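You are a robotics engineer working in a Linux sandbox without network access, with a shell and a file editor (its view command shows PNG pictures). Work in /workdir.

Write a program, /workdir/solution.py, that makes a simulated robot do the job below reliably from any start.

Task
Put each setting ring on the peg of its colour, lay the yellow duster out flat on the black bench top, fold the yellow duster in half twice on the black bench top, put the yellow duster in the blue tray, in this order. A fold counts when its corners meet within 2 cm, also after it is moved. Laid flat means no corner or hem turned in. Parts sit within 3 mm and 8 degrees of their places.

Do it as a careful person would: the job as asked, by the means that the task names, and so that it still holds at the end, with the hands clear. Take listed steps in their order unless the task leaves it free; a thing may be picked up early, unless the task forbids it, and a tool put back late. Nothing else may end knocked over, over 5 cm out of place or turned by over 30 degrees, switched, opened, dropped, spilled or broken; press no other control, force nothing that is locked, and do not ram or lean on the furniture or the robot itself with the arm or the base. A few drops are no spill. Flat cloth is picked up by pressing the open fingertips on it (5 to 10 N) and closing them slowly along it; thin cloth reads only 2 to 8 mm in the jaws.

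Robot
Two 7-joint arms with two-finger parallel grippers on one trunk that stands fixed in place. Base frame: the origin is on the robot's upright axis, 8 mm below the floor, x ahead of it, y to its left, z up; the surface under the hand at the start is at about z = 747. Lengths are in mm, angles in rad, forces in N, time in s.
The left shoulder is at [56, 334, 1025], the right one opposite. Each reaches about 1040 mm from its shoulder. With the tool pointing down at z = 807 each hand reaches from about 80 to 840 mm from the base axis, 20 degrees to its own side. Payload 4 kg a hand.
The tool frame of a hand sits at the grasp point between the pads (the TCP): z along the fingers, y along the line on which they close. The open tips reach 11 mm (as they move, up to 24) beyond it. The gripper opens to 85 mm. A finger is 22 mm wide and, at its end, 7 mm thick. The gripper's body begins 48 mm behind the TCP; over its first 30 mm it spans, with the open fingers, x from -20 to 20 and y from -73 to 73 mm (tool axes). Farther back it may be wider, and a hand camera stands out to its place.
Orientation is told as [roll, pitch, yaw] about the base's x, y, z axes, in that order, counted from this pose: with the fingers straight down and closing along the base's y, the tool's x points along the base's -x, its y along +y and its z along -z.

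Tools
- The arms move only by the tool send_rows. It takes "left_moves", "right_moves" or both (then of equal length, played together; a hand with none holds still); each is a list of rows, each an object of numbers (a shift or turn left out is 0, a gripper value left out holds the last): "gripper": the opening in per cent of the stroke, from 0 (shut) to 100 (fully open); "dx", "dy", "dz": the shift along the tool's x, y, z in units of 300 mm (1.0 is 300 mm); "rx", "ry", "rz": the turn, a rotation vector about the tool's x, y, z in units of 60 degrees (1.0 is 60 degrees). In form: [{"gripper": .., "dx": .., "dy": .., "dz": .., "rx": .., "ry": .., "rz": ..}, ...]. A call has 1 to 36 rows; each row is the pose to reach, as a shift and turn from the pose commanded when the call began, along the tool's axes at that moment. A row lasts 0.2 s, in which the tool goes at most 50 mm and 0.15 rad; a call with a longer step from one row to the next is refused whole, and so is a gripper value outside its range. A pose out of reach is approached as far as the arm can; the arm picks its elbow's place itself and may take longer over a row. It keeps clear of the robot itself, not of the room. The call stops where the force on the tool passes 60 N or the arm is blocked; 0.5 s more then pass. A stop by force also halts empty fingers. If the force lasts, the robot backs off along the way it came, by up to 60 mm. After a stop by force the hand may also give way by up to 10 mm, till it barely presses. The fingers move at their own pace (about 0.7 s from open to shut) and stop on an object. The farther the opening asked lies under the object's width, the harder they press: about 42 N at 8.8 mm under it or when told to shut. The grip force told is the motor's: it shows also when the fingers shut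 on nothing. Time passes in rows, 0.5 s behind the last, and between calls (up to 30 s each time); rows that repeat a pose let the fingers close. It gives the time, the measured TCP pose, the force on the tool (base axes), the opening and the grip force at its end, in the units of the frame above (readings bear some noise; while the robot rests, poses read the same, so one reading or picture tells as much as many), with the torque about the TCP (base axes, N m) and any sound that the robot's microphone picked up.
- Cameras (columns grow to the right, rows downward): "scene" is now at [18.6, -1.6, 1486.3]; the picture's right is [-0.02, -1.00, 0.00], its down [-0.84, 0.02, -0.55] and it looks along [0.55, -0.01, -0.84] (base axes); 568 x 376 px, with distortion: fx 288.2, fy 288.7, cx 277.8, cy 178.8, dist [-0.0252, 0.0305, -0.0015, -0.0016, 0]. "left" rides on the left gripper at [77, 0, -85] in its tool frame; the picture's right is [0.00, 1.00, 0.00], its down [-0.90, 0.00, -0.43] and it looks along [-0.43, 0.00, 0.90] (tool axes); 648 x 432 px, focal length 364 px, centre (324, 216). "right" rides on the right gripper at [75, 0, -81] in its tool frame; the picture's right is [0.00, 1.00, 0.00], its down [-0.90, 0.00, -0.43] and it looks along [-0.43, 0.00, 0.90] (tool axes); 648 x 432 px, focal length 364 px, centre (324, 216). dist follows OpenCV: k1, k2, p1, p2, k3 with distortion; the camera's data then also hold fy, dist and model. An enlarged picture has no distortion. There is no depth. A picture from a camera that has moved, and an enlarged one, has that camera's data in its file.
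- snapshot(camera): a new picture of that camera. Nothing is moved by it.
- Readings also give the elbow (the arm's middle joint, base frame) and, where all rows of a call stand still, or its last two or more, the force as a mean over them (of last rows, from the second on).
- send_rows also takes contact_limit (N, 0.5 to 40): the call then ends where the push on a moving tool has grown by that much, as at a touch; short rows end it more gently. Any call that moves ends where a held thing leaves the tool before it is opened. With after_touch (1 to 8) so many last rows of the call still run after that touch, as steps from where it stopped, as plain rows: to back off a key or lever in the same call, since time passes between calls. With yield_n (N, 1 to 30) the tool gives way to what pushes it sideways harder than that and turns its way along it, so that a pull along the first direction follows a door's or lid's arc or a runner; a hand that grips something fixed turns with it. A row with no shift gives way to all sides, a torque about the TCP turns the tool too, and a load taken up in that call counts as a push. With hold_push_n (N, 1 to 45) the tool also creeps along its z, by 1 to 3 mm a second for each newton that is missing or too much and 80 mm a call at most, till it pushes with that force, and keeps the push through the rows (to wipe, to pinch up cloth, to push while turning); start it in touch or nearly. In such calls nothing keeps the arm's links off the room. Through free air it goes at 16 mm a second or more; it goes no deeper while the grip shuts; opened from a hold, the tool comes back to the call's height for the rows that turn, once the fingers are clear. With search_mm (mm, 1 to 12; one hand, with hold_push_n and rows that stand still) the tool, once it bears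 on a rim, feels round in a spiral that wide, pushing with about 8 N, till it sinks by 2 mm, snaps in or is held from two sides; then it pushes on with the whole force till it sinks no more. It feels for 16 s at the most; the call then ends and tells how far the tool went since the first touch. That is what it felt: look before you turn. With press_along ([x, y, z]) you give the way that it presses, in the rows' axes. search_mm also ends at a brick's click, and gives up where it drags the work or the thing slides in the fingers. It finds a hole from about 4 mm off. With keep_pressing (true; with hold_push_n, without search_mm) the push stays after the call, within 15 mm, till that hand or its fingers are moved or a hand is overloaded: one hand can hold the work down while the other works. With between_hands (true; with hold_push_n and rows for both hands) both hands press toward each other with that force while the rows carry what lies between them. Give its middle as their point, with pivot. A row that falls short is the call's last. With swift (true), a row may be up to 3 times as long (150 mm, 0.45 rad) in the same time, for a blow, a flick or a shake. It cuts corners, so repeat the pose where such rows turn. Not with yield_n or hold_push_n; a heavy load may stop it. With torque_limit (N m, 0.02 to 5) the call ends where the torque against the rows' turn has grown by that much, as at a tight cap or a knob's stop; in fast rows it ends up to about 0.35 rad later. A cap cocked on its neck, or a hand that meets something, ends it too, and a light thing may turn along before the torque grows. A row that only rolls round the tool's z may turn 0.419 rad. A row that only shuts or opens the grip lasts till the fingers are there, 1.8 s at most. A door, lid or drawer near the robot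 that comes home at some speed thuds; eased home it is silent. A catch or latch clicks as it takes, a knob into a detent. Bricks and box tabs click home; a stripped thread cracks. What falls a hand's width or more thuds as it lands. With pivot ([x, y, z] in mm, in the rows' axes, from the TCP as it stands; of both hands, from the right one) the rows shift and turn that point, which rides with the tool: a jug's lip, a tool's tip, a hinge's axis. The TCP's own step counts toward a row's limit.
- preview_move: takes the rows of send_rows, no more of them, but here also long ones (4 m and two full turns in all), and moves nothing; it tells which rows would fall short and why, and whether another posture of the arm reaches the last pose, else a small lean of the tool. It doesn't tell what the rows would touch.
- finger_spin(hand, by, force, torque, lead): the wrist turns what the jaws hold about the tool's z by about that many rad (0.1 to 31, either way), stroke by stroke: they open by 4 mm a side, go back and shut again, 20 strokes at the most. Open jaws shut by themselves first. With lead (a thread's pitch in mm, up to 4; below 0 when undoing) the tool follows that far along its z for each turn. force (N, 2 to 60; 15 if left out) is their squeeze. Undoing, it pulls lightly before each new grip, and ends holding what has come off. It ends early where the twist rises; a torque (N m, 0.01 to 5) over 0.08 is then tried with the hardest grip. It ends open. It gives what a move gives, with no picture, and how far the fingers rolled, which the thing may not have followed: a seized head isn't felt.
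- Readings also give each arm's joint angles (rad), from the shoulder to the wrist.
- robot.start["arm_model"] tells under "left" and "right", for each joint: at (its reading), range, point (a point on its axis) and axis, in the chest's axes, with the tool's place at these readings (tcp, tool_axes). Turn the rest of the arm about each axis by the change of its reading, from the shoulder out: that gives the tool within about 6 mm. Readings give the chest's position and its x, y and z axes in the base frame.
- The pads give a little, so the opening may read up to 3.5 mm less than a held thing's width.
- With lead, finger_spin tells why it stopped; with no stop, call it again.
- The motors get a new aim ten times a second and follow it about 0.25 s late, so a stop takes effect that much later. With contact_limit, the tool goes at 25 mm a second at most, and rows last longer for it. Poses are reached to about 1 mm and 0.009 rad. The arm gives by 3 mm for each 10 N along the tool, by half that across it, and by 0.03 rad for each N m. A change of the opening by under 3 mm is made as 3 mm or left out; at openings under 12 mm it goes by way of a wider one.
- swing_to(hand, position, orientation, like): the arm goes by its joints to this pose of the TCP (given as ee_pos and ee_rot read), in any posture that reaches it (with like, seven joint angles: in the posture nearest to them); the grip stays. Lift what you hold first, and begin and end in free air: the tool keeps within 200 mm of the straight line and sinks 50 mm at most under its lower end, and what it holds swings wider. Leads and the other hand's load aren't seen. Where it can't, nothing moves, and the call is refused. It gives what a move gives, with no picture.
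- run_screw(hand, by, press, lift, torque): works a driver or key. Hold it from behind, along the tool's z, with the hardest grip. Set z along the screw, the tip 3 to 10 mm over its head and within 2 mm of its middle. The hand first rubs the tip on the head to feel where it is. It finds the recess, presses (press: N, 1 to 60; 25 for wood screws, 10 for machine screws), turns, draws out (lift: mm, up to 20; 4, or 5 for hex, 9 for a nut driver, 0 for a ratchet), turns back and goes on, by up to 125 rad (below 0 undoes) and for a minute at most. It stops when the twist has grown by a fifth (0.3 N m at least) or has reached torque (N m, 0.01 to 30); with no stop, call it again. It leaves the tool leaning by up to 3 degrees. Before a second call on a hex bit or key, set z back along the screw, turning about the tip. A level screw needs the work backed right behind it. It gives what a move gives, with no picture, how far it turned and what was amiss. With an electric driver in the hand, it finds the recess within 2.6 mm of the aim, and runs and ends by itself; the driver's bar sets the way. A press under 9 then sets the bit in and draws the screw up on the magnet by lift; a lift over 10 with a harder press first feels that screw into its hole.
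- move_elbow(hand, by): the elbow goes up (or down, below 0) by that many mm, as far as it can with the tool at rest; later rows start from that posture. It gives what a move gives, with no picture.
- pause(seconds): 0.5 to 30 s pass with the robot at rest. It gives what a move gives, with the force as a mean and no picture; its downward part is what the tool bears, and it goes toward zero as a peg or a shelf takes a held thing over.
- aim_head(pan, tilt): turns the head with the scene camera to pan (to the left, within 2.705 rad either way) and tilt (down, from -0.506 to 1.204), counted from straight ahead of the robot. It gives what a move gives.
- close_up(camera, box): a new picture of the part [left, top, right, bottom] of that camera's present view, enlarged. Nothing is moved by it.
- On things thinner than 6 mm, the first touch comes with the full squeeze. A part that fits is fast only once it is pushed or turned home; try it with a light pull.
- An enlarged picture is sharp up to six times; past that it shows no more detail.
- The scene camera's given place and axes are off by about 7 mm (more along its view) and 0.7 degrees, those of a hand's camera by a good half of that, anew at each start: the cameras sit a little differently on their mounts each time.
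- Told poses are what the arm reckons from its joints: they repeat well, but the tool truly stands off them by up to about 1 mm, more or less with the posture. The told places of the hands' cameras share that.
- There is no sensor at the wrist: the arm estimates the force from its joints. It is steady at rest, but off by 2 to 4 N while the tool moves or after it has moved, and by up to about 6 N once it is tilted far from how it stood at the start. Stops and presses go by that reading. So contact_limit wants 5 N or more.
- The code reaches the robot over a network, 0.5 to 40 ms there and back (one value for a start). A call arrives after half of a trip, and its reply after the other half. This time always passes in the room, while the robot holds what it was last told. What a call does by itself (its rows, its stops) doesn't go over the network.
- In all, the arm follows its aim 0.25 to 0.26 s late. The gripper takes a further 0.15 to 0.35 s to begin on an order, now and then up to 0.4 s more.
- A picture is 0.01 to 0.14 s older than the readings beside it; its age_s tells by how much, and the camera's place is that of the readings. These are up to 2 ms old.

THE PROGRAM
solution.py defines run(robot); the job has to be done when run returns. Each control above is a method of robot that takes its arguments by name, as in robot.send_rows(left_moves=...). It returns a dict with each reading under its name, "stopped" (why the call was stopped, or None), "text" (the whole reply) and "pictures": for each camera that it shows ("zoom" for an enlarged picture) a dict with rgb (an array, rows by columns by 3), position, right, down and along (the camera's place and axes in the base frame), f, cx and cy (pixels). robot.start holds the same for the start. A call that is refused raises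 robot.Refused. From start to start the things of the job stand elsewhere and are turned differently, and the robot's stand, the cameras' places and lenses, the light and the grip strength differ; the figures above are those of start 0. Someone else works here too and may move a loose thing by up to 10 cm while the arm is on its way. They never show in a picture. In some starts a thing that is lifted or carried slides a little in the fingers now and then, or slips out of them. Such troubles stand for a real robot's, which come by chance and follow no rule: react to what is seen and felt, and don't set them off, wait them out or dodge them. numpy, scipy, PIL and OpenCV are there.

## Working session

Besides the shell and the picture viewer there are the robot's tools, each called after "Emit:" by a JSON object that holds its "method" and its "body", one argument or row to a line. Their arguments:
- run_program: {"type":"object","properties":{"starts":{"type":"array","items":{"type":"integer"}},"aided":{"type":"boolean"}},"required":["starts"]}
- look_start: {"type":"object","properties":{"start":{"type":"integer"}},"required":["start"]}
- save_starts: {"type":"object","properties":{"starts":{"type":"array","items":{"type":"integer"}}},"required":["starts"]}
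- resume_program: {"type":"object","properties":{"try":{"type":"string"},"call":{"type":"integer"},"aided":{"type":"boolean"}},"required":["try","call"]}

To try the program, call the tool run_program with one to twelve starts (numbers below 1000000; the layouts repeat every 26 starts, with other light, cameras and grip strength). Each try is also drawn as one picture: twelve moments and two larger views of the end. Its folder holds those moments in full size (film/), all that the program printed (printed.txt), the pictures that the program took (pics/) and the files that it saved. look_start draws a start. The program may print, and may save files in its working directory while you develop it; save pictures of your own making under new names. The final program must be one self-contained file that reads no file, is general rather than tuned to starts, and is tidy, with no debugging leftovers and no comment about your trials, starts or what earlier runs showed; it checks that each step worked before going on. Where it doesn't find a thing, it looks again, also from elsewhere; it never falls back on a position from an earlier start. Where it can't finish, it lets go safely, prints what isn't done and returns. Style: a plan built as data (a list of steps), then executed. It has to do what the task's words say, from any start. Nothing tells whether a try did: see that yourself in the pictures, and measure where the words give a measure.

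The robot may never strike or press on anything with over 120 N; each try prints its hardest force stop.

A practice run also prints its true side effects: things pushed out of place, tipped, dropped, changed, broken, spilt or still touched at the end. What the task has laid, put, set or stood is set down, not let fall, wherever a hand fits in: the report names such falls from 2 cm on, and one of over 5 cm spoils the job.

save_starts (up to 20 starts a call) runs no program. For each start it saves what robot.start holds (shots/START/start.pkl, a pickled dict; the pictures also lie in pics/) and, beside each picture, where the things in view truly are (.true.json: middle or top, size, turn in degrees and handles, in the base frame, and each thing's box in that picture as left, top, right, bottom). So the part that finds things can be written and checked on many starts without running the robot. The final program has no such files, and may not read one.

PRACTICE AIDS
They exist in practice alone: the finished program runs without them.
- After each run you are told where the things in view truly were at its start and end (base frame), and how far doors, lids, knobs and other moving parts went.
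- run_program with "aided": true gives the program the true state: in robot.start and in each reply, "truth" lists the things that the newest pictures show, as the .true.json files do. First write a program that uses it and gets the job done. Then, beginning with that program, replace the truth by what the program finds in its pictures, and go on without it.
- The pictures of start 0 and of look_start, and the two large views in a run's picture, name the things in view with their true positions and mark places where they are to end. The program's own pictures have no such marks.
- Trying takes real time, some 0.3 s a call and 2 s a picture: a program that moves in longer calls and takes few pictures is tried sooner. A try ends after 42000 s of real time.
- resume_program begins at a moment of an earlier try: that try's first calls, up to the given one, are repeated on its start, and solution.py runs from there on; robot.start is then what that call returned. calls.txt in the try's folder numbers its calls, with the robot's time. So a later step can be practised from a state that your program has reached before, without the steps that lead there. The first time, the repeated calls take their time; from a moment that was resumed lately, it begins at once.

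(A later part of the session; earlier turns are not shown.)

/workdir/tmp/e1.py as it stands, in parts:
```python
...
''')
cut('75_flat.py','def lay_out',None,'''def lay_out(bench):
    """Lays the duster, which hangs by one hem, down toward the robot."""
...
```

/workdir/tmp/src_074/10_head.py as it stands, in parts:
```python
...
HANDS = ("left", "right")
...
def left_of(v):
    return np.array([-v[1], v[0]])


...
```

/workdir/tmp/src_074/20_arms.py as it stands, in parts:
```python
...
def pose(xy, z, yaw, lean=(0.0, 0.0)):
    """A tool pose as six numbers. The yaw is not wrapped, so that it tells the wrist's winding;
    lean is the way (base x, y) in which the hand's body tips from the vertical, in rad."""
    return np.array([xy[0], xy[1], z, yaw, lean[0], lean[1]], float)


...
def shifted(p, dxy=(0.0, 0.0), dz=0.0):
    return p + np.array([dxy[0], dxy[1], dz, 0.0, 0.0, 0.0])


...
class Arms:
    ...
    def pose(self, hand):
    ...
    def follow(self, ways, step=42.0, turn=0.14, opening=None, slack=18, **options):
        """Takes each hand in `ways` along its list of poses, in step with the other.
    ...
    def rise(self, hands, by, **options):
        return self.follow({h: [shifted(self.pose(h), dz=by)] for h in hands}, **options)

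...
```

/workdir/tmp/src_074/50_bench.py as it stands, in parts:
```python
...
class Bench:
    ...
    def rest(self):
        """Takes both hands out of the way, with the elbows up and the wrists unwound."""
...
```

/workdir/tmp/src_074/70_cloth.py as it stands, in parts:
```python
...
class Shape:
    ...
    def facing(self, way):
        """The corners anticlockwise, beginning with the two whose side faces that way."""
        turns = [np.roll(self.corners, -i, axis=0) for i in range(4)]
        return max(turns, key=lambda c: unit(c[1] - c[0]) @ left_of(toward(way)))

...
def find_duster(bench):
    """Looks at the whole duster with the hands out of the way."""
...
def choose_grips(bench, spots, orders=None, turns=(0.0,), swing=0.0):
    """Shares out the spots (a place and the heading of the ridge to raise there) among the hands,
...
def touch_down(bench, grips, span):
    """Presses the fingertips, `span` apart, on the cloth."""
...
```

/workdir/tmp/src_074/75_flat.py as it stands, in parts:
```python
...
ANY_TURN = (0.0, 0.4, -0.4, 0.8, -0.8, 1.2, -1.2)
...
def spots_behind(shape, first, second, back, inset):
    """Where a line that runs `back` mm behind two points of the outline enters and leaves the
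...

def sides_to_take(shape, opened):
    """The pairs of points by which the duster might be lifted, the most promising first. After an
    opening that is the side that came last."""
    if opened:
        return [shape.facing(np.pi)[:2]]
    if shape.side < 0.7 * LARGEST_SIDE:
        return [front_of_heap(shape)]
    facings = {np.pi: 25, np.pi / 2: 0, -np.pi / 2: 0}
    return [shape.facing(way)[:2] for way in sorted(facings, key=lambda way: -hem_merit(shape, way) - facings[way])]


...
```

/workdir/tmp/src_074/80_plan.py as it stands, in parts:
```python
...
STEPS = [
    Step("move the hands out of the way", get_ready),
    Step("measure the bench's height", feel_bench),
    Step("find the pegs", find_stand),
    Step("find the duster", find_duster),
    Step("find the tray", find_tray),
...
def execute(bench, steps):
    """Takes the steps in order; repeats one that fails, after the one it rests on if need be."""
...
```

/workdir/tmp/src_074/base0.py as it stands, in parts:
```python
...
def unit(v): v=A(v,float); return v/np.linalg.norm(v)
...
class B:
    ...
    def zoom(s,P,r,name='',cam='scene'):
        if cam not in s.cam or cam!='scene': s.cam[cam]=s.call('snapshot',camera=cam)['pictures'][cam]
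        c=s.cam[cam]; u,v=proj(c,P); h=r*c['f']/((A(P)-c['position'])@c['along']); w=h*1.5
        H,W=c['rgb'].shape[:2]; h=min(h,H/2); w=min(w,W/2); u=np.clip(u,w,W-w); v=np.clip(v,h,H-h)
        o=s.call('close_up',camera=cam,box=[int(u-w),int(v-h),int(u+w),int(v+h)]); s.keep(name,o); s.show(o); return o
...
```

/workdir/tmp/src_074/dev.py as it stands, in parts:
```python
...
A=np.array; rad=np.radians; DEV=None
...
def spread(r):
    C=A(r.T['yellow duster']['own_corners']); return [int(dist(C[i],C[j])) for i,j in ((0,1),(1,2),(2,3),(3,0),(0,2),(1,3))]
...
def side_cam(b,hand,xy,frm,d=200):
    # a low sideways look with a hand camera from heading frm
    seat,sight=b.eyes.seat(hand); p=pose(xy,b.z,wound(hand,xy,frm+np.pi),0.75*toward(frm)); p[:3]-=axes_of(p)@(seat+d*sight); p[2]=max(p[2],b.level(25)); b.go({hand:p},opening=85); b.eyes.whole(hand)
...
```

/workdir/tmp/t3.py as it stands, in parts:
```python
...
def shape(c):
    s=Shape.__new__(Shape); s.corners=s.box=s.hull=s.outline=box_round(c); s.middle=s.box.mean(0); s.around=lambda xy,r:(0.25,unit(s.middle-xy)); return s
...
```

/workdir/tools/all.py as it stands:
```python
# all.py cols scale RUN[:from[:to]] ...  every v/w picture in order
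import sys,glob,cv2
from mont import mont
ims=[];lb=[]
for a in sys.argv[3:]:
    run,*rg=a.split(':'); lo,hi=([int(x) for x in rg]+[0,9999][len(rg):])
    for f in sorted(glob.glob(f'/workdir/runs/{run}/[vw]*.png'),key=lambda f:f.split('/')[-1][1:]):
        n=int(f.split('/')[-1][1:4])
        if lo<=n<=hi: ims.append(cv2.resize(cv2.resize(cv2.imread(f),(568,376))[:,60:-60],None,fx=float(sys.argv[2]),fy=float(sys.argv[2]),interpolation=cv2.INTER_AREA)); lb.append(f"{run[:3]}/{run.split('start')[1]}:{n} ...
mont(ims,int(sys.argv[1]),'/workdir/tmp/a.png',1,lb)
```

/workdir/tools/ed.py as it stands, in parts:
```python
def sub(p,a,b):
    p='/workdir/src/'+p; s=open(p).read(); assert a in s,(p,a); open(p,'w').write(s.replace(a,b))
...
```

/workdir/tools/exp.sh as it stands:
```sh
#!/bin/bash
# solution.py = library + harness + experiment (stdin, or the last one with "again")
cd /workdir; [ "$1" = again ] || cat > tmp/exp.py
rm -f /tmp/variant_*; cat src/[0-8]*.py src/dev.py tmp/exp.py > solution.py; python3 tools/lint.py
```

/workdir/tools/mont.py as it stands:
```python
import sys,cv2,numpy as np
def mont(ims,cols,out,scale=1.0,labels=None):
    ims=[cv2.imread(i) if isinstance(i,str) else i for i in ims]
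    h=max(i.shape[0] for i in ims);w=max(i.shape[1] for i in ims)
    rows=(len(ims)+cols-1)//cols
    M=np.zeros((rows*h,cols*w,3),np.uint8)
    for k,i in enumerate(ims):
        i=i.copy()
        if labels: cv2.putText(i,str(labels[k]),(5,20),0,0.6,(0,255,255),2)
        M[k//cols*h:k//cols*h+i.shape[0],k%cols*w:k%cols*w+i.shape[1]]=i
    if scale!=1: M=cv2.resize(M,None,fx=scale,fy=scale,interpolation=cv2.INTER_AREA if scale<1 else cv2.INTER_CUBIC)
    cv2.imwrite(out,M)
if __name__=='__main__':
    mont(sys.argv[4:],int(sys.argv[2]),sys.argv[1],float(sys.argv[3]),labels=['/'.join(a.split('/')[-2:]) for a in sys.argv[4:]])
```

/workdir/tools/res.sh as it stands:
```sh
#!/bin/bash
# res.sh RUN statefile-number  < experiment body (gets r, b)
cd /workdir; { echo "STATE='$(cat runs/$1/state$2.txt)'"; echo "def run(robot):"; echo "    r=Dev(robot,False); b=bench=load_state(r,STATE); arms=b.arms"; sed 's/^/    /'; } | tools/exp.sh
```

```bash
cd /workdir && ls runs/074_start57/state* && tools/res.sh 074_start57 139 <<'X'
def tell(n):
    sh=find_duster(b); C=A(r.T['yellow duster']['own_corners']); print(n,spread(r),(C-[0,0,b.z]).round().astype(int).tolist()); return sh
def side(sh):
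    a,c=sh.facing(np.pi)[:2]
    side_cam(b,'left',a+[15,0],np.pi/2,150); zoom(b,'left',a+[20,0],45,5); b.rest()
    side_cam(b,'right',c+[15,0],-np.pi/2,150); zoom(b,'right',c+[20,0],45,5); b.rest()
sh=tell('start'); side(sh)
r.pause(seconds=20); sh=tell('waited')
a,c=sh.facing(np.pi)[:2]
grips=choose_grips(b,spots_behind(sh,a,c,12,14),turns=ANY_TURN)
touch_down(b,grips,0); arms.rise(HANDS,40); sh=tell('patted'); side(sh)
X
```

```text
runs/074_start57/state105.txt
runs/074_start57/state139.txt
runs/074_start57/state152.txt
runs/074_start57/state165.txt
```

Emit:
{"method": "resume_program", "body": {
  "try": "074_start57",
  "call": 139,
  "aided": true
}}

```text
start 57: the program ran to its end; ended at 317 s after 35 calls; force stops 0; side effects: none; picture: runs/075_start57/film.png
truly, at the start (base frame, mm): wooden peg stand middle [687.0, 196.0, 753.0], turned 122.0 degrees; white-banded setting ring middle [386.0, 174.0, 741.0], turned -158.0 degrees; blue-banded setting ring middle [613.0, -3.0, 741.0], turned -176.0 degrees; green-banded setting ring middle [560.0, 192.0, 741.0], turned -94.0 degrees; red-banded setting ring middle [574.0, 353.0, 741.0], turned 134.0 degrees; yellow duster middle [712.0, -58.0, 753.0], its own corners [[628.0, -46.0, 736.0], [660.0, -179.0, 735.0], [759.0, -29.0, 735.0], [649.0, 37.0, 735.0]], 25% lying open; black bench top top [658.0, -97.0, 734.0], turned -88.0 degrees; tray top [694.0, -447.0, 738.0], turned -123.0 degrees; blue tray middle [694.0, -447.0, 747.0], turned -123.0 degrees
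truly, at the end (base frame, mm): wooden peg stand middle [684.0, 198.0, 753.0], turned 122.0 degrees; white-banded setting ring middle [730.0, 126.0, 759.0], turned -154.0 degrees; blue-banded setting ring middle [703.0, 169.0, 759.0], turned -170.0 degrees; green-banded setting ring middle [674.0, 215.0, 759.0], turned -96.0 degrees; red-banded setting ring middle [642.0, 266.0, 759.0], turned 119.0 degrees; yellow duster middle [446.0, -18.0, 736.0], its own corners [[614.0, 164.0, 735.0], [626.0, -188.0, 735.0], [277.0, -199.0, 736.0], [265.0, 152.0, 735.0]], 99% lying open; black bench top top [658.0, -97.0, 734.0], turned -88.0 degrees; tray top [694.0, -447.0, 738.0], turned -123.0 degrees; brass thumb nut middle [397.0, 671.0, 742.0], turned -88.0 degrees; orange rubber stop middle [528.0, 625.0, 743.0], turned -88.0 degrees; blue push knob middle [390.0, 741.0, 747.0], turned -88.0 degrees
start [352, 347, 348, 343, 491, 491] [[614, 164, 1], [626, -188, 1], [279, -196, 4], [271, 152, 1]]
waited [352, 347, 348, 343, 491, 491] [[614, 164, 1], [626, -188, 1], [279, -196, 4], [271, 152, 1]]
patted [352, 349, 351, 349, 495, 495] [[614, 164, 1], [626, -188, 1], [277, -199, 2], [265, 152, 1]]
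```

```bash
cd /workdir && export PYTHONPATH=$PYTHONPATH:tools && python tools/mont.py tmp/a.png 2 0.8 runs/075_start57/w*.png
```

```text
(no output)
```

View /workdir/tmp/a.png

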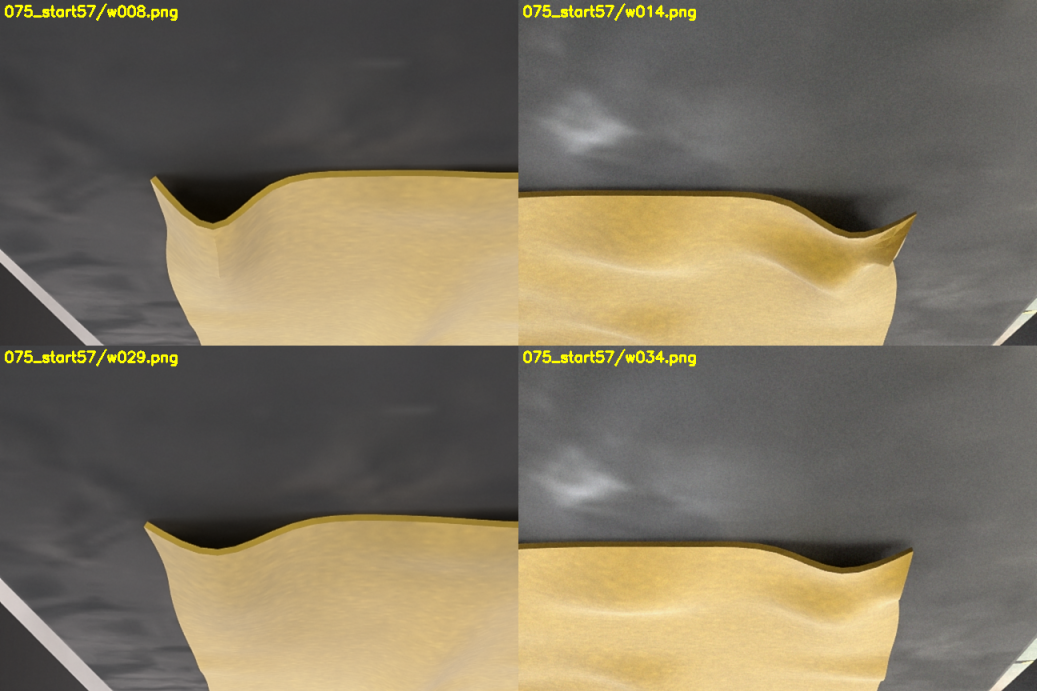

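```bash
cd /workdir && export PYTHONPATH=$PYTHONPATH:tools && python - <<'E'
from ed import *
sub('75_flat.py','def sides_to_take','''def pat_hem(bench, shape, facing, places):
    """Pats out the kinks that pinches have left near the two corners of a side. The places are
    given by how far they lie behind that side and in from its ends."""
    arms, ends = bench.arms, shape.facing(facing)[:2]
    inward = left_of(unit(ends[1] - ends[0]))
    grips = choose_grips(bench, spots_behind(shape, *ends, *places[0]), turns=(0.0, 0.4, -0.4))
    if not grips:
        return
    touch_down(bench, grips, 0)
    ways = {hand: [] for hand in HANDS}
    for (hand, way), (back, inset) in itertools.product(ways.items(), np.diff(places, axis=0)):
        here = way[-1] if way else arms.pose(hand)
        to_middle = left_of(inward) * np.sign((ends.mean(axis=0) - here[:2]) @ left_of(inward))
        there = shifted(here, back * inward + inset * to_middle)
        way += [shifted(p, dz=up) for p, up in ((here, 16), (here, 18), (there, 18), (there, 8), (there, 0), (there, 0))]
    arms.follow(ways)
    arms.rise(HANDS, 40)


def sides_to_take''')
E
cat > tmp/pat.txt <<'X'
def tell(n):
    sh=find_duster(b); C=A(r.T['yellow duster']['own_corners']); print(n,spread(r),(C-[0,0,b.z]).round().astype(int).tolist()); return sh
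def side(sh):
    a,c=sh.facing(np.pi)[:2]
    side_cam(b,'left',a+[15,0],np.pi/2,150); zoom(b,'left',a+[20,0],45,5); b.rest()
    side_cam(b,'right',c+[15,0],-np.pi/2,150); zoom(b,'right',c+[20,0],45,5); b.rest()
sh=tell('start')
pat_hem(b,sh,np.pi,[(40,14),(26,36),(26,14),(11,58),(11,36),(11,12)]); sh=tell('patted'); side(sh)
pat_hem(b,sh,0,[(54,14),(40,36),(40,14),(26,14),(11,12)]); sh=tell('patted')
execute(b,STEPS[-4:-2])
X
tools/res.sh 074_start57 139 < tmp/pat.txt
```

```text
(no output)
```

Emit:
{"method": "resume_program", "body": {
  "try": "074_start57",
  "call": 139,
  "aided": true
}}

```text
start 57: the program crashed; ended at 255 s after 15 calls; force stops 0; side effects: none; picture: runs/076_start57/film.png
truly, at the start (base frame, mm): wooden peg stand middle [687.0, 196.0, 753.0], turned 122.0 degrees; white-banded setting ring middle [386.0, 174.0, 741.0], turned -158.0 degrees; blue-banded setting ring middle [613.0, -3.0, 741.0], turned -176.0 degrees; green-banded setting ring middle [560.0, 192.0, 741.0], turned -94.0 degrees; red-banded setting ring middle [574.0, 353.0, 741.0], turned 134.0 degrees; yellow duster middle [712.0, -58.0, 753.0], its own corners [[628.0, -46.0, 736.0], [660.0, -179.0, 735.0], [759.0, -29.0, 735.0], [649.0, 37.0, 735.0]], 25% lying open; black bench top top [658.0, -97.0, 734.0], turned -88.0 degrees; tray top [694.0, -447.0, 738.0], turned -123.0 degrees; blue tray middle [694.0, -447.0, 747.0], turned -123.0 degrees
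truly, at the end (base frame, mm): wooden peg stand middle [684.0, 198.0, 753.0], turned 122.0 degrees; blue-banded setting ring middle [703.0, 169.0, 759.0], turned -170.0 degrees; green-banded setting ring middle [674.0, 215.0, 759.0], turned -96.0 degrees; red-banded setting ring middle [642.0, 266.0, 759.0], turned 119.0 degrees; yellow duster middle [446.0, -18.0, 736.0], its own corners [[614.0, 164.0, 735.0], [626.0, -188.0, 735.0], [274.0, -199.0, 736.0], [264.0, 153.0, 735.0]], 99% lying open; black bench top top [658.0, -97.0, 734.0], turned -88.0 degrees; tray top [694.0, -447.0, 738.0], turned -123.0 degrees
start [352, 347, 348, 343, 491, 491] [[614, 164, 1], [626, -188, 1], [279, -196, 4], [271, 152, 1]]
patted [352, 352, 352, 350, 497, 497] [[614, 164, 1], [626, -188, 1], [274, -199, 2], [264, 153, 1]]
Traceback (most recent call last):
  File "solution.py", line 1961, in run
    pat_hem(b,sh,np.pi,[(40,14),(26,36),(26,14),(11,58),(11,36),(11,12)]); sh=tell('patted'); side(sh)
                                                                                              ~~~~^^^^
  File "solution.py", line 1958, in side
    side_cam(b,'left',a+[15,0],np.pi/2,150); zoom(b,'left',a+[20,0],45,5); b.rest()
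    ~~~~~~~~^^^^^^^^^^^^^^^^^^^^^^^^^^^^^^^
  File "solution.py", line 1944, in side_cam
    seat,sight=b.eyes.seat(hand); p=pose(xy,b.z,wound(hand,xy,frm+np.pi),0.75*toward(frm)); p[:3]-=axes_of(p)@(seat+d*sight); p[2]=max(p[2],b.level(25)); b.go({hand:p},opening=85); b.eyes.whole(hand)
                                                                                                                                                          ~~~~^^^^^^^^^^^^^^^^^^^^^
  File "solution.py", line 683, in go
    self.arms.follow({h: [raised(self.arms.pose(h)), raised(p), p]
    ~~~~~~~~~~~~~~~~^^^^^^^^^^^^^^^^^^^^^^^^^^^^^^^^^^^^^^^^^^^^^^
  File "solution.py", line 305, in follow
    raise Setback(f"the {h} hand fell short of its pose")
<run_path>.Setback: the left hand fell short of its pose
```

```bash
cd /workdir && export PYTHONPATH=$PYTHONPATH:tools && python tools/all.py 4 0.6 076_start57; python tools/lay.py 076 2>&1 | head -3; grep 'send_ [23][0-9] ' runs/076_start57/log.txt | head -3| cut -c1-200
```

```text
numpy/_core/fromnumeric.py:3860: RuntimeWarning: Mean of empty slice.
  return _methods._mean(a, axis=axis, dtype=dtype,
numpy/_core/_methods.py:144: RuntimeWarning: invalid value encountered in scalar divide
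>> 10 send_ 31 16s t240.8 | l [281.4, 144.6, 760.1] y92 F[-2.1, 1.5, 4.2] w0.0 e197 j0.7 | r [293.0, -192.8, 759.5] y-88 F[-0.8, -0.6, 6.1] w0.0 e-224 j1.0
```

```bash
cd /workdir && wc -l src/*.py && cat src/70_cloth.py
```

```text
  106 src/10_head.py
  222 src/20_arms.py
  158 src/30_views.py
  127 src/40_finding.py
  235 src/50_bench.py
  317 src/60_rings.py
  338 src/70_cloth.py
  151 src/75_flat.py
  127 src/78_fold.py
   66 src/80_plan.py
   80 src/base0.py
  103 src/dev.py
 2030 total


# ---------------------------------------------------------------------------------------------
# Seeing the duster
# ---------------------------------------------------------------------------------------------

class Shape:
    """The duster's outline as one picture shows it."""

    def __init__(self, plan, mask):
        self.plan, self.mask, self.area = plan, mask, plan.area(mask)
        cells = max(cv2.findContours(mask.astype(np.uint8), cv2.RETR_EXTERNAL,
                                     cv2.CHAIN_APPROX_NONE)[0], key=len)[:, 0]
        self.outline = plan.grid[cells[:, 1], cells[:, 0]]
        self.hull, self.box = hull_of(self.outline), box_round(self.outline)
        self.middle = self.box.mean(axis=0)
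        self.corners = largest_quadrangle(self.hull)
        self.side = np.sqrt(cv2.contourArea(np.float32(self.corners)))

    def outermost(self, way, among=slice(None)):
        points = self.outline[among]
        return points[(points @ way).argmax()]

    def around(self, xy, radius):
        """The share of the way round a point that is cloth, and the way to that cloth."""
        ways = toward(np.linspace(0, 2 * np.pi, 120, endpoint=False)).T
        cloth = self.plan.sample(self.mask.astype(np.float32), (xy + radius * ways)[None])[0]
        return cloth.mean(), unit(cloth @ ways)

    def bluntness(self, xy):
        """By how many degrees the outline at a point differs from a square corner."""
        return np.mean([abs(360 * self.around(xy, radius)[0] - 90) for radius in (12, 25, 50)])

    def waviness(self, a, b):
        """How far the outline strays from the straight line between two of its points."""
        return max(abs(gap([self.outline], xy)) for xy in np.linspace(a, b, 20))

    def facing(self, way):
        """The corners anticlockwise, beginning with the two whose side faces that way."""
        turns = [np.roll(self.corners, -i, axis=0) for i in range(4)]
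        return max(turns, key=lambda c: unit(c[1] - c[0]) @ left_of(toward(way)))

    def frame(self, way):
        """The rectangle that fits the middle parts of the four sides: its middle, the direction
        of its side nearest to the heading `way`, its length that way and its width."""
        corners, ends = self.facing(way), []
        for a, b in zip(corners, np.roll(corners, -1, axis=0)):
            along, inward = (self.outline - a) @ (b - a) / dist(a, b) ** 2, left_of(unit(b - a))
            depth = (self.outline - a) @ inward
            ends.append([a + share * (b - a) + inward * np.median(depth[(abs(along - share) < 0.17) & (depth < 60)])
                         for share in (0.27, 0.73)])
        (far, left, near, right), runs = np.mean(ends, axis=1), np.diff(ends, axis=1)[:, 0]
        ahead = unit(runs[3] - runs[1] + left_of(runs[2] - runs[0]))
        middle = (far + near) @ ahead / 2 * ahead + (left + right) @ left_of(ahead) / 2 * left_of(ahead)
        return middle, ahead, (far - near) @ ahead, (left - right) @ left_of(ahead)

    def ledge(self, corner, along, inward):
        """How far lower layers stick out at the side that runs from a corner: the hem that lies
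        on them shows as a thin dark line."""
        runs, depths = np.arange(24.0, 64.0), np.arange(-16.0, 48.0, 0.5)
        strip, view = corner + runs[:, None, None] * along + depths[:, None] * inward, self.plan.view
        green = cv2.remap(view.rgb[..., 1], np.float32(view.pixels(strip, self.plan.z)), None, cv2.INTER_LINEAR)
        dark = ndimage.gaussian_filter1d(np.log(green + 5), 1.6, axis=1, order=2)
        rim = hem = np.median(depths[(self.plan.sample(np.float32(self.mask), strip) > 0.5).argmax(axis=1)])
        rows, columns = np.indices(dark.shape)
        for slant in np.arange(-0.6, 0.61, 0.04):
            lines = ndimage.map_coordinates(dark, [rows, columns + slant * (rows - rows.mean())], order=1)
            hem = depths[np.percentile(lines, 35, axis=0) > 2.6 * np.median(np.abs(dark))].max(initial=hem)
        return hem - rim

    def corner_gap(self, way):
        """How far apart the stacked corners that point toward a heading are seen to lie."""
        corner, after, _, before = np.roll(self.corners, -(self.corners @ toward(way)).argmax(), axis=0)
        one, other = unit(after - corner), unit(before - corner)
        return 1.15 * np.hypot(self.ledge(corner, one, left_of(one)), self.ledge(corner, other, -left_of(other)))

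    def overhang(self, length, width):
        """By how much the outline exceeds a size; a top layer that hides the others does that."""
        return (np.linalg.norm(length_and_width(self.box), axis=1) - (length, width)).max()

    def is_rectangle(self, length, width, slack):
        sides = np.linalg.norm(self.corners - np.roll(self.corners, 1, axis=0), axis=1)
        misfit = min(np.abs(sides - wanted * 2).max() for wanted in ([length, width], [width, length]))
        blunt = max(min(dist(c, b) for c in self.corners) for b in self.box)
        wavy = max(map(self.waviness, self.corners, np.roll(self.corners, 1, axis=0)))
        DBG('  rect', sides, 'misfit', misfit, 'blunt', blunt, 'wavy', wavy, 'area', self.area / length / width)
        return misfit < slack and blunt < 1.3 * slack and wavy < 0.8 * slack


def largest_quadrangle(hull):
    points = cv2.approxPolyDP(np.float32(hull), 0.7, True)[:, 0].astype(float)
    points = np.repeat(points, 1 if len(points) > 3 else 4, axis=0)
    quads = points[np.array(list(itertools.combinations(range(len(points)), 4)))]
    one, other = quads[:, 2] - quads[:, 0], quads[:, 3] - quads[:, 1]
    return quads[(one[:, 0] * other[:, 1] - one[:, 1] * other[:, 0]).argmax()]


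def cloth_in(bench, plan):
    """What is yellow, with the duller shades that border on it."""
    yellow, dull = plan.coloured("yellow"), plan.coloured("warm")
    if "stand" in bench.outlines:
        foot = bench.outlines["stand"]
        top = [plan.view.lifted(xy, bench.z + BLOCK_HEIGHT, plan.z) for xy in foot]
        stand = plan.inside(hull_of([*foot, *top]))
        yellow, dull = yellow & ~stand, dull & ~plan.shaped(stand, cv2.MORPH_DILATE, 16)
    yellow = plan.shaped(yellow, cv2.MORPH_OPEN, 4)
    grown = ndimage.binary_dilation(yellow, iterations=int(12 * plan.scale), mask=dull | yellow)
    return ndimage.binary_fill_holes(plan.shaped(grown, cv2.MORPH_CLOSE, 4))


def look_at_duster(bench, middle, half):
    view = bench.eyes.close("scene", middle, bench.z, half + 15)
    plan = Plan(view, middle, half + 70, bench.z + 2)
    for mask in plan.patches(cloth_in(bench, plan), 6000)[:1]:
        shape = Shape(plan, mask)
        bench.outlines["duster"] = shape.hull
        SHOW(shape)
        return shape
    raise Setback("the yellow duster is out of sight")


def find_duster(bench):
    """Looks at the whole duster with the hands out of the way."""
    bench.rest()
    for pan, tilt in (HEAD_AIM, (0.0, 0.7), (0.6, 0.95), (-0.6, 0.95)):
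        bench.aim(pan, tilt)
        plan = Plan(bench.eyes.whole("scene"), (620, 0), 620, bench.z + 2, 0.4)
        for patch in plan.patches(cloth_in(bench, plan), 6000)[:1]:
            middle, half = cv2.minEnclosingCircle(np.float32(plan.grid[patch]))
            return look_at_duster(bench, np.array(middle), half)
    raise Setback("the yellow duster was not found")


# ---------------------------------------------------------------------------------------------
# Handling the duster
# ---------------------------------------------------------------------------------------------

Station = namedtuple("Station", "xy height way lean")


def finger_room(bench, xy):
    """How far a place is from the stand and from the tray's rim."""
    return min(gap([bench.outlines["stand"]], xy), abs(gap([bench.outlines["tray"]], xy)))


def choose_grips(bench, spots, orders=None, turns=(0.0,), swing=0.0):
    """Shares out the spots (a place and the heading of the ridge to raise there) among the hands,
    which are to turn by `swing` afterwards. Returns the pose in which each hand pinches; None if
    the arms cannot do it."""
    def choices(hand, xy, ridge):
        for flip, turn, lean in itertools.product((0, np.pi), turns, np.linspace(-0.6, 0.6, 9)):
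            yaw = wound(hand, xy, ridge + flip + turn)
            p = tip_pose(xy, bench.z + 11 * abs(np.sin(lean)), yaw, lean * toward(yaw))
            reach = min(ease(hand, p), ease(hand, shifted(p, dz=CLEAR_HEIGHT)), bench.arms.wall_room(p))
            if reach > 0:
                twist = abs(yaw + swing - easy_yaw(hand, xy))
                yield comfort(reach) - 150 * abs(lean) - 90 * abs(turn) - 3 * twist, p

    best, grips = -np.inf, None
    if min(finger_room(bench, xy) for xy, _ in spots) < 20:
        return None
    for order in orders or itertools.permutations(HANDS, len(spots)):
        for picks in itertools.product(*(choices(h, *spot) for h, spot in zip(order, spots))):
            merit, poses = sum(m for m, _ in picks), {h: p for h, (_, p) in zip(order, picks)}
            if merit > best:
                room = min(apart(poses), apart({h: shifted(p, dz=LARGEST_SIDE / 2) for h, p in poses.items()}))
                merit += comfort(room + 15) + 0.05 * min(room - 100, 0)
                if merit > best and room > -8:
                    best, grips = merit, poses
    return grips


def check_unmoved(bench, name, colour, height):
    """Makes sure that nothing of a thing shows outside the outline by which the hands are led."""
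    outline, z = bench.outlines[name], bench.z + height
    middle, half = box_round(outline).mean(axis=0), np.ptp(outline, axis=0).max() / 2 + 100
    plan = Plan(bench.eyes.close("scene", middle, z, half), middle, half, z, 0.7)
    strayed = plan.coloured(colour) & ~plan.shaped(plan.inside(outline), cv2.MORPH_DILATE, 16 + 2 * height)
    strayed &= ~plan.shaped(plan.inside(bench.outlines["stand"]), cv2.MORPH_DILATE, 60)
    DBG('  strayed', plan.area(strayed))
    if plan.patches(strayed, 400):
        raise Setback(f"the {name} is no longer where it was seen")


def touch_down(bench, grips, span):
    """Presses the fingertips, `span` apart, on the cloth."""
    if grips is None:
        raise Spoilt("the duster lies out of the hands' reach")
    DBG('  grips', *[(h, tip_of(p)[:2], np.degrees(p[3:])) for h, p in grips.items()], apart(grips))
    arms = bench.arms
    bench.go({h: shifted(p, dz=50) for h, p in grips.items()}, opening=span)
    for hand in grips:
        arms.raise_elbow(hand)
    arms.follow({h: [shifted(p, dz=30), shifted(p, dz=2)] for h, p in grips.items()}, step=5, contact_limit=9)
    check_unmoved(bench, "duster", "yellow", 2)
    if any(arms.position(h)[2] > p[2] + 27 for h, p in grips.items()):
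        raise Setback("the fingers met something above the cloth")
    arms.grip(grips, span, span, span, hold_push_n=PRESS)


def leaving(at):
    """The stations by which open fingers leave the edge that they have laid down."""
    return [at._replace(xy=at.xy + 45 * np.tan(at.lean) * toward(at.way), height=height)
            for height in (at.height + 45, CLEAR_HEIGHT)]


class Carry:
    """Hands that hold the duster and lead it, as one, along the heading `way`."""

    def __init__(self, bench, hands, way):
        self.bench, self.arms, self.way = bench, bench.arms, way
        grips = {h: self.arms.pose(h) for h in hands}
        tips = {h: tip_of(p)[:2] for h, p in grips.items()}
        self.start = np.mean(list(tips.values()), axis=0)
        self.aside = {h: (xy - self.start) @ left_of(toward(way)) for h, xy in tips.items()}
        self.yaws = {h: p[3] - way for h, p in grips.items()}
        self.splay = self.toe = 0.0

    @property
    def span(self):
        return np.ptp(list(self.aside.values()))

    def widen(self, span):
        self.aside = {h: np.sign(aside) * span / 2 for h, aside in self.aside.items()}

    def stretch(self, at, most):
        """Moves the hands apart till the cloth between them is taut, and eases it again."""
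        if self.span < most:
            self.widen(most)
            self.through(at, step=3, contact_limit=7)
            self.widen(dist(*(tip_of(self.arms.pose(h)) for h in HANDS)) - 12)
            DBG('  span', self.span)

    def poses(self, at):
        """The hands' poses at a station, and how well they suit the arms."""
        ahead, left = toward(at.way), left_of(toward(at.way))
        for splay in np.arange(0, self.splay + 0.01, 0.05):
            found = {h: within_reach(h, at.xy + aside * left, self.bench.z + at.height,
                                     at.way + self.yaws[h] - self.toe * np.sign(aside),
                                     at.lean * ahead + splay * np.sign(aside) * left)
                     for h, aside in self.aside.items()}
            poses = {h: p for h, (_, p) in found.items()}
            if not self.splay or apart(poses) > 15:
                break
        room = min(apart(poses) + 20, *map(self.arms.wall_room, poses.values()))
        return poses, sum(merit for merit, _ in found.values()) + comfort(room)

    def through(self, *stations, step=30, **options):
        poses = [self.poses(at)[0] for at in stations]
        self.arms.follow({h: [p[h] for p in poses] for h in self.aside}, step=step, slack=45, **options)
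        self.way = stations[-1].way
        if min(map(self.arms.width, self.aside)) < EMPTY:
            raise Setback("the duster slipped out of the fingers")

    def let_go(self, at, opening=34):
        self.arms.grip(list(self.aside), opening)
        self.bench.put_back = None
        clear = [self.poses(station)[0] for station in leaving(at)]
        self.arms.follow({h: [p[h] for p in clear] for h in self.aside})


def runway(bench, length, lead, lean, middle, way):
    """The stations by which cloth that hangs `length` long is laid round `middle`, with the hands
    ending `lead` beyond it. The hem is first drawn over the bench's front edge, which combs out
    its corners, or else brushed along the top."""
    end, uphill = middle + lead * toward(way), bench.front[1] @ toward(way)
    if uphill > 0.8:
        outside = (bench.onto_bench(end) + 30 + 60 * lean) / uphill
        opening = (outside, 1.05 * length + 10), (outside, 0.62 * length), (35, 25 + 0.05 * length)
    else:
        opening = (1.25 * length + 28, 1.05 * length + 5), (0.75 * length + 13, 0.78 * length), (0.1 * length, 0.12 * length + 3)
    return [Station(end - back * toward(way), height, way, lean) for back, height in (*opening, (0, 14))]


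def roominess(bench, middles, way, length, width):
    """A score for each of these middles: how clear of other things cloth would lie round it."""
    fine, coarse = np.linspace(-0.5, 0.5, 25), np.linspace(-0.4, 0.4, 7)
    under = np.vstack([grid_of(fine, (-0.5, 0.5)), grid_of((-0.5, 0.5), fine), grid_of(coarse, coarse)])
    points = middles[:, None] + under * (length, width) @ [toward(way), left_of(toward(way))]
    free = bench.room("duster")(points).min(axis=1)
    return comfort(free - 5) + 10 * np.minimum(free - 5, 0)


def choose_runway(carry, length, width, stations_for, way, turn):
    """Where to lay the hanging cloth: clear of other things, within reach, and as near to the
    middle of the workplace and to the heading `way` as that allows."""
    middles = grid_of(range(320, 700, 8), range(-280, 340, 10))
    options = []
    for off in np.arange(-turn, turn + 0.05, 0.1):
        brushed = roominess(carry.bench, middles - 40 * toward(way + off), way + off, length, width)
        merit = (roominess(carry.bench, middles, way + off, length, width) + 0.1 * brushed
                 - 40 * abs(off) - 0.06 * np.linalg.norm(middles - WORK_PLACE, axis=1))
        options += [(merit[i], way + off, middles[i]) for i in np.argsort(-merit)[np.arange(20) ** 2]]
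    best, stations = -np.inf, None
    for merit, way, middle in sorted(options, key=lambda option: -option[0])[:500]:
        if merit > best:
            trial = stations_for(middle, way)
            merit += carry.poses(trial[0])[1] / 2 + min(carry.poses(at)[1] for at in (trial[-1], *leaving(trial[-1])))
            if merit > best:
                best, stations = merit, trial
    DBG('  runway', stations[-1].xy, np.degrees(stations[-1].way), best)
    return stations


def free_middle(bench):
    """The middle of a part of the workplace that has room for the duster."""
    middles = grid_of(range(380, 560, 20), range(-200, 200, 20))
    merit = roominess(bench, middles, 0, 300, 300) - 0.1 * np.linalg.norm(middles - WORK_PLACE, axis=1)
    return middles[merit.argmax()]


def lay_aside(bench):
    """Lays whatever cloth the hands still hold down on the bench."""
    arms = bench.arms
    held = {h: arms.pose(h) for h in HANDS if arms.holds(h)}
    for hand in set(HANDS) - set(held):
        bench.go({hand: REST[hand]}, opening=34)
    if held:
        *xy, height = np.mean([tip_of(p) for p in held.values()], axis=0) - bench.z * UP
        middle = free_middle(bench)
        way = [(middle - [130, 0], height), (middle + [min(height, 300) / 2, 0], 35)] if height > 75 else [(xy, 35)]
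        arms.follow({h: [within_reach(h, tip_of(p)[:2] + to - xy, bench.z + up, p[3], p[4:])[1] for to, up in way]
                     for h, p in held.items()}, step=25, slack=80)
        arms.grip(list(held), 34)
    bench.put_back = None


def take_up(bench, grips, way, span):
    """Pinches up ridges of cloth by closing the pressed fingertips along it."""
    touch_down(bench, grips, span)
    bench.arms.grip(grips, *np.arange(span, 12, -9), 0, 0, 0, hold_push_n=PRESS)
    DBG('  pinch', [bench.arms.width(h) for h in grips])
    if min(map(bench.arms.width, grips)) < EMPTY:
        bench.arms.grip(grips, span)
        bench.misses += 1
        raise Setback("the fingers did not catch the cloth")
    bench.put_back, bench.misses = partial(lay_aside, bench), 0
    return Carry(bench, grips, way)
```

```bash
cd /workdir && cat src/75_flat.py
```

```text
# ---------------------------------------------------------------------------------------------
# Laying the duster flat
# ---------------------------------------------------------------------------------------------

HANGING = Station(np.array([520.0, 0.0]), LARGEST_SIDE + 20, 0.0, 0.0)
ANY_TURN = (0.0, 0.4, -0.4, 0.8, -0.8, 1.2, -1.2)


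def is_flat(bench, shape, slack):
    clear = gap([shape.hull], np.vstack(bench.others("duster"))) > -6 and gap(bench.others("duster"), shape.hull) > -6
    return clear and shape.side > 0.945 * LARGEST_SIDE and shape.is_rectangle(shape.side, shape.side, slack)


def front_of_heap(shape):
    """The left and right ends of the pleated edge that a heap turns to the robot."""
    grid, right = shape.plan.grid, shape.outermost(unit([-1, -0.6]))
    spacing = np.linalg.norm(shape.outline - right, axis=1)
    left = shape.outermost(unit([-1, 0.25]), (spacing > min(80, 0.8 * spacing.max())) & (spacing < 180))
    out, across = left_of(unit(left - right)), unit(left - right)
    whole = shape.plan.shaped(shape.mask, cv2.MORPH_CLOSE, 10)
    parts = shape.plan.patches(whole & ((grid - right) @ out > -40), 0)
    edge = grid[np.any([part for part in parts if ((grid[part] - left) @ across).min() < 5], axis=0)]
    return edge[(edge @ (out + across)).argmax()], right


def spots_behind(shape, first, second, back, inset):
    """Where a line that runs `back` mm behind two points of the outline enters and leaves the
    cloth, each moved in by `inset`."""
    along = unit(second - first)
    reach = np.arange(-12, dist(first, second) + 12)
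    inward = unit(shape.plan.grid[shape.mask].mean(axis=0) - (first + second) / 2)
    line = first + back * inward + reach[:, None] * along
    on_cloth = line[shape.plan.sample(np.float32(shape.mask), line[None])[0] > 0.5]
    return [(on_cloth[0] + inset * along, heading(along)), (on_cloth[-1] - inset * along, heading(along))]


def hem_merit(shape, facing):
    """How much the side that faces that way looks like a hem between two free corners: its
    length, less something for blunt ends."""
    a, b = shape.facing(facing)[:2]
    DBG('  hem', np.degrees(facing), dist(a, b), shape.bluntness(a), shape.bluntness(b), shape.waviness(a, b))
    return dist(a, b) - sum(6 * max(shape.bluntness(end) - 14, 0) for end in (a, b))


def fetch(bench, shape):
    """Drags the duster with one hand to where there is room for both."""
    middle, plan = free_middle(bench), shape.plan
    inner = plan.grid[::8, ::8][plan.shaped(shape.mask, cv2.MORPH_ERODE, 50)[::8, ::8]]
    xy = max(inner, key=lambda xy: 10 * min(finger_room(bench, xy), 45) - dist(xy, middle))
    way = heading(middle - shape.middle)
    carry = take_up(bench, choose_grips(bench, [(xy, way + np.pi / 2)], turns=ANY_TURN), way, 44)
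    goal = Station(carry.start + middle - shape.middle, 20, way, 0)
    carry.through(Station(carry.start, 90, way, 0), goal._replace(height=90), goal)
    carry.let_go(goal)


def hang_up(bench, shape, grips):
    """Lifts the duster in front of the robot, with the cloth between the hands drawn out."""
    way = heading(left_of(tip_of(grips["right"]) - tip_of(grips["left"])))
    carry = take_up(bench, grips, way, 38)
    carry.splay = 0.7
    carry.through(Station(carry.start, 70, way, 0), step=20)
    carry.through(Station((carry.start + HANGING.xy) / 2, 280, way / 2, 0), HANGING)
    carry.stretch(HANGING, LARGEST_SIDE - 40)
    SHOW(bench.eyes.close("scene", HANGING.xy, bench.z + 280, 250))
    return carry


def open_out(bench, carry):
    """Draws the hanging duster onto the bench over its front edge, till the two corners that come
    last lie free."""
    stations_for = partial(runway, bench, LARGEST_SIDE, LARGEST_SIDE / 2 - 50, 0)
    stations = choose_runway(carry, LARGEST_SIDE - 40, LARGEST_SIDE - 30, stations_for, heading(bench.front[1]), 0.3)
    trailing = stations[-1].way + np.pi
    for carry.toe, enough in ((0.0, 280), (-0.5, 240), (-0.2, 0)):
        carry.through(HANGING, *stations)
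        if hem_merit(look_at_duster(bench, stations[-1].xy + 130 * toward(trailing), 250), trailing) > enough:
            break
    carry.let_go(stations[-1])


def lay_out(bench):
    """Lays the duster, which hangs by one hem, down toward the robot."""
    outward = heading(-bench.front[1])
    carry = Carry(bench, HANDS, outward)
    stations_for = partial(runway, bench, LARGEST_SIDE - 24, LARGEST_SIDE / 2 - 34, -0.3)
    stations = choose_runway(carry, LARGEST_SIDE - 8, LARGEST_SIDE - 8, stations_for, outward, 0.3)
    down = stations[-1]._replace(height=4, lean=0)
    carry.through(*stations, down)
    carry.let_go(down, 44)


def pat_hem(bench, shape, facing, places):
    """Pats out the kinks that pinches have left near the two corners of a side. The places are
    given by how far they lie behind that side and in from its ends."""
    arms, ends = bench.arms, shape.facing(facing)[:2]
    inward = left_of(unit(ends[1] - ends[0]))
    grips = choose_grips(bench, spots_behind(shape, *ends, *places[0]), turns=(0.0, 0.4, -0.4))
    if not grips:
        return
    touch_down(bench, grips, 0)
    ways = {hand: [] for hand in HANDS}
    for (hand, way), (back, inset) in itertools.product(ways.items(), np.diff(places, axis=0)):
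        here = way[-1] if way else arms.pose(hand)
        to_middle = left_of(inward) * np.sign((ends.mean(axis=0) - here[:2]) @ left_of(inward))
        there = shifted(here, back * inward + inset * to_middle)
        way += [shifted(p, dz=up) for p, up in ((here, 16), (here, 18), (there, 18), (there, 8), (there, 0), (there, 0))]
    arms.follow(ways)
    arms.rise(HANDS, 40)


def sides_to_take(shape, opened):
    """The pairs of points by which the duster might be lifted, the most promising first. After an
    opening that is the side that came last."""
    if opened:
        return [shape.facing(np.pi)[:2]]
    if shape.side < 0.7 * LARGEST_SIDE:
        return [front_of_heap(shape)]
    facings = {np.pi: 25, np.pi / 2: 0, -np.pi / 2: 0}
    return [shape.facing(way)[:2] for way in sorted(facings, key=lambda way: -hem_merit(shape, way) - facings[way])]


def lay_flat(bench):
    """Opens the duster out till two opposite hems have shown their whole length, and then lays
    it out. If they stay equally short, a third hem is turned in; the duster is then laid out as
    it is and taken from the side."""
    openings, span = 0, 0.0
    for attempt in range(12):
        shape = find_duster(bench)
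        if is_flat(bench, shape, 14 if attempt < 7 else 18):
            bench.duster_side = max(shape.frame(0)[2:])
            return
        hem = hem_merit(shape, np.pi)
        whole = openings and min(span + 20, hem) > LARGEST_SIDE - 20 - 15 * min(openings, 6)
        ready = whole or (openings > 1 and hem > 230 and abs(span + 26 - hem) < 15)
        back = 14 if ready else 40 if openings else 33
        choices = (choose_grips(bench, spots_behind(shape, *ends, back, 11 + 12 * bench.misses), turns=ANY_TURN)
                   for ends in sides_to_take(shape, openings))
        grips = next(filter(None, choices), None)
        if not grips:
            fetch(bench, shape)
            continue
        carry = hang_up(bench, shape, grips)
        if ready:
            lay_out(bench)
        else:
            open_out(bench, carry)
        openings, span = 0 if ready else openings + 1, carry.span
    raise Setback("the duster does not lie flat yet")
```

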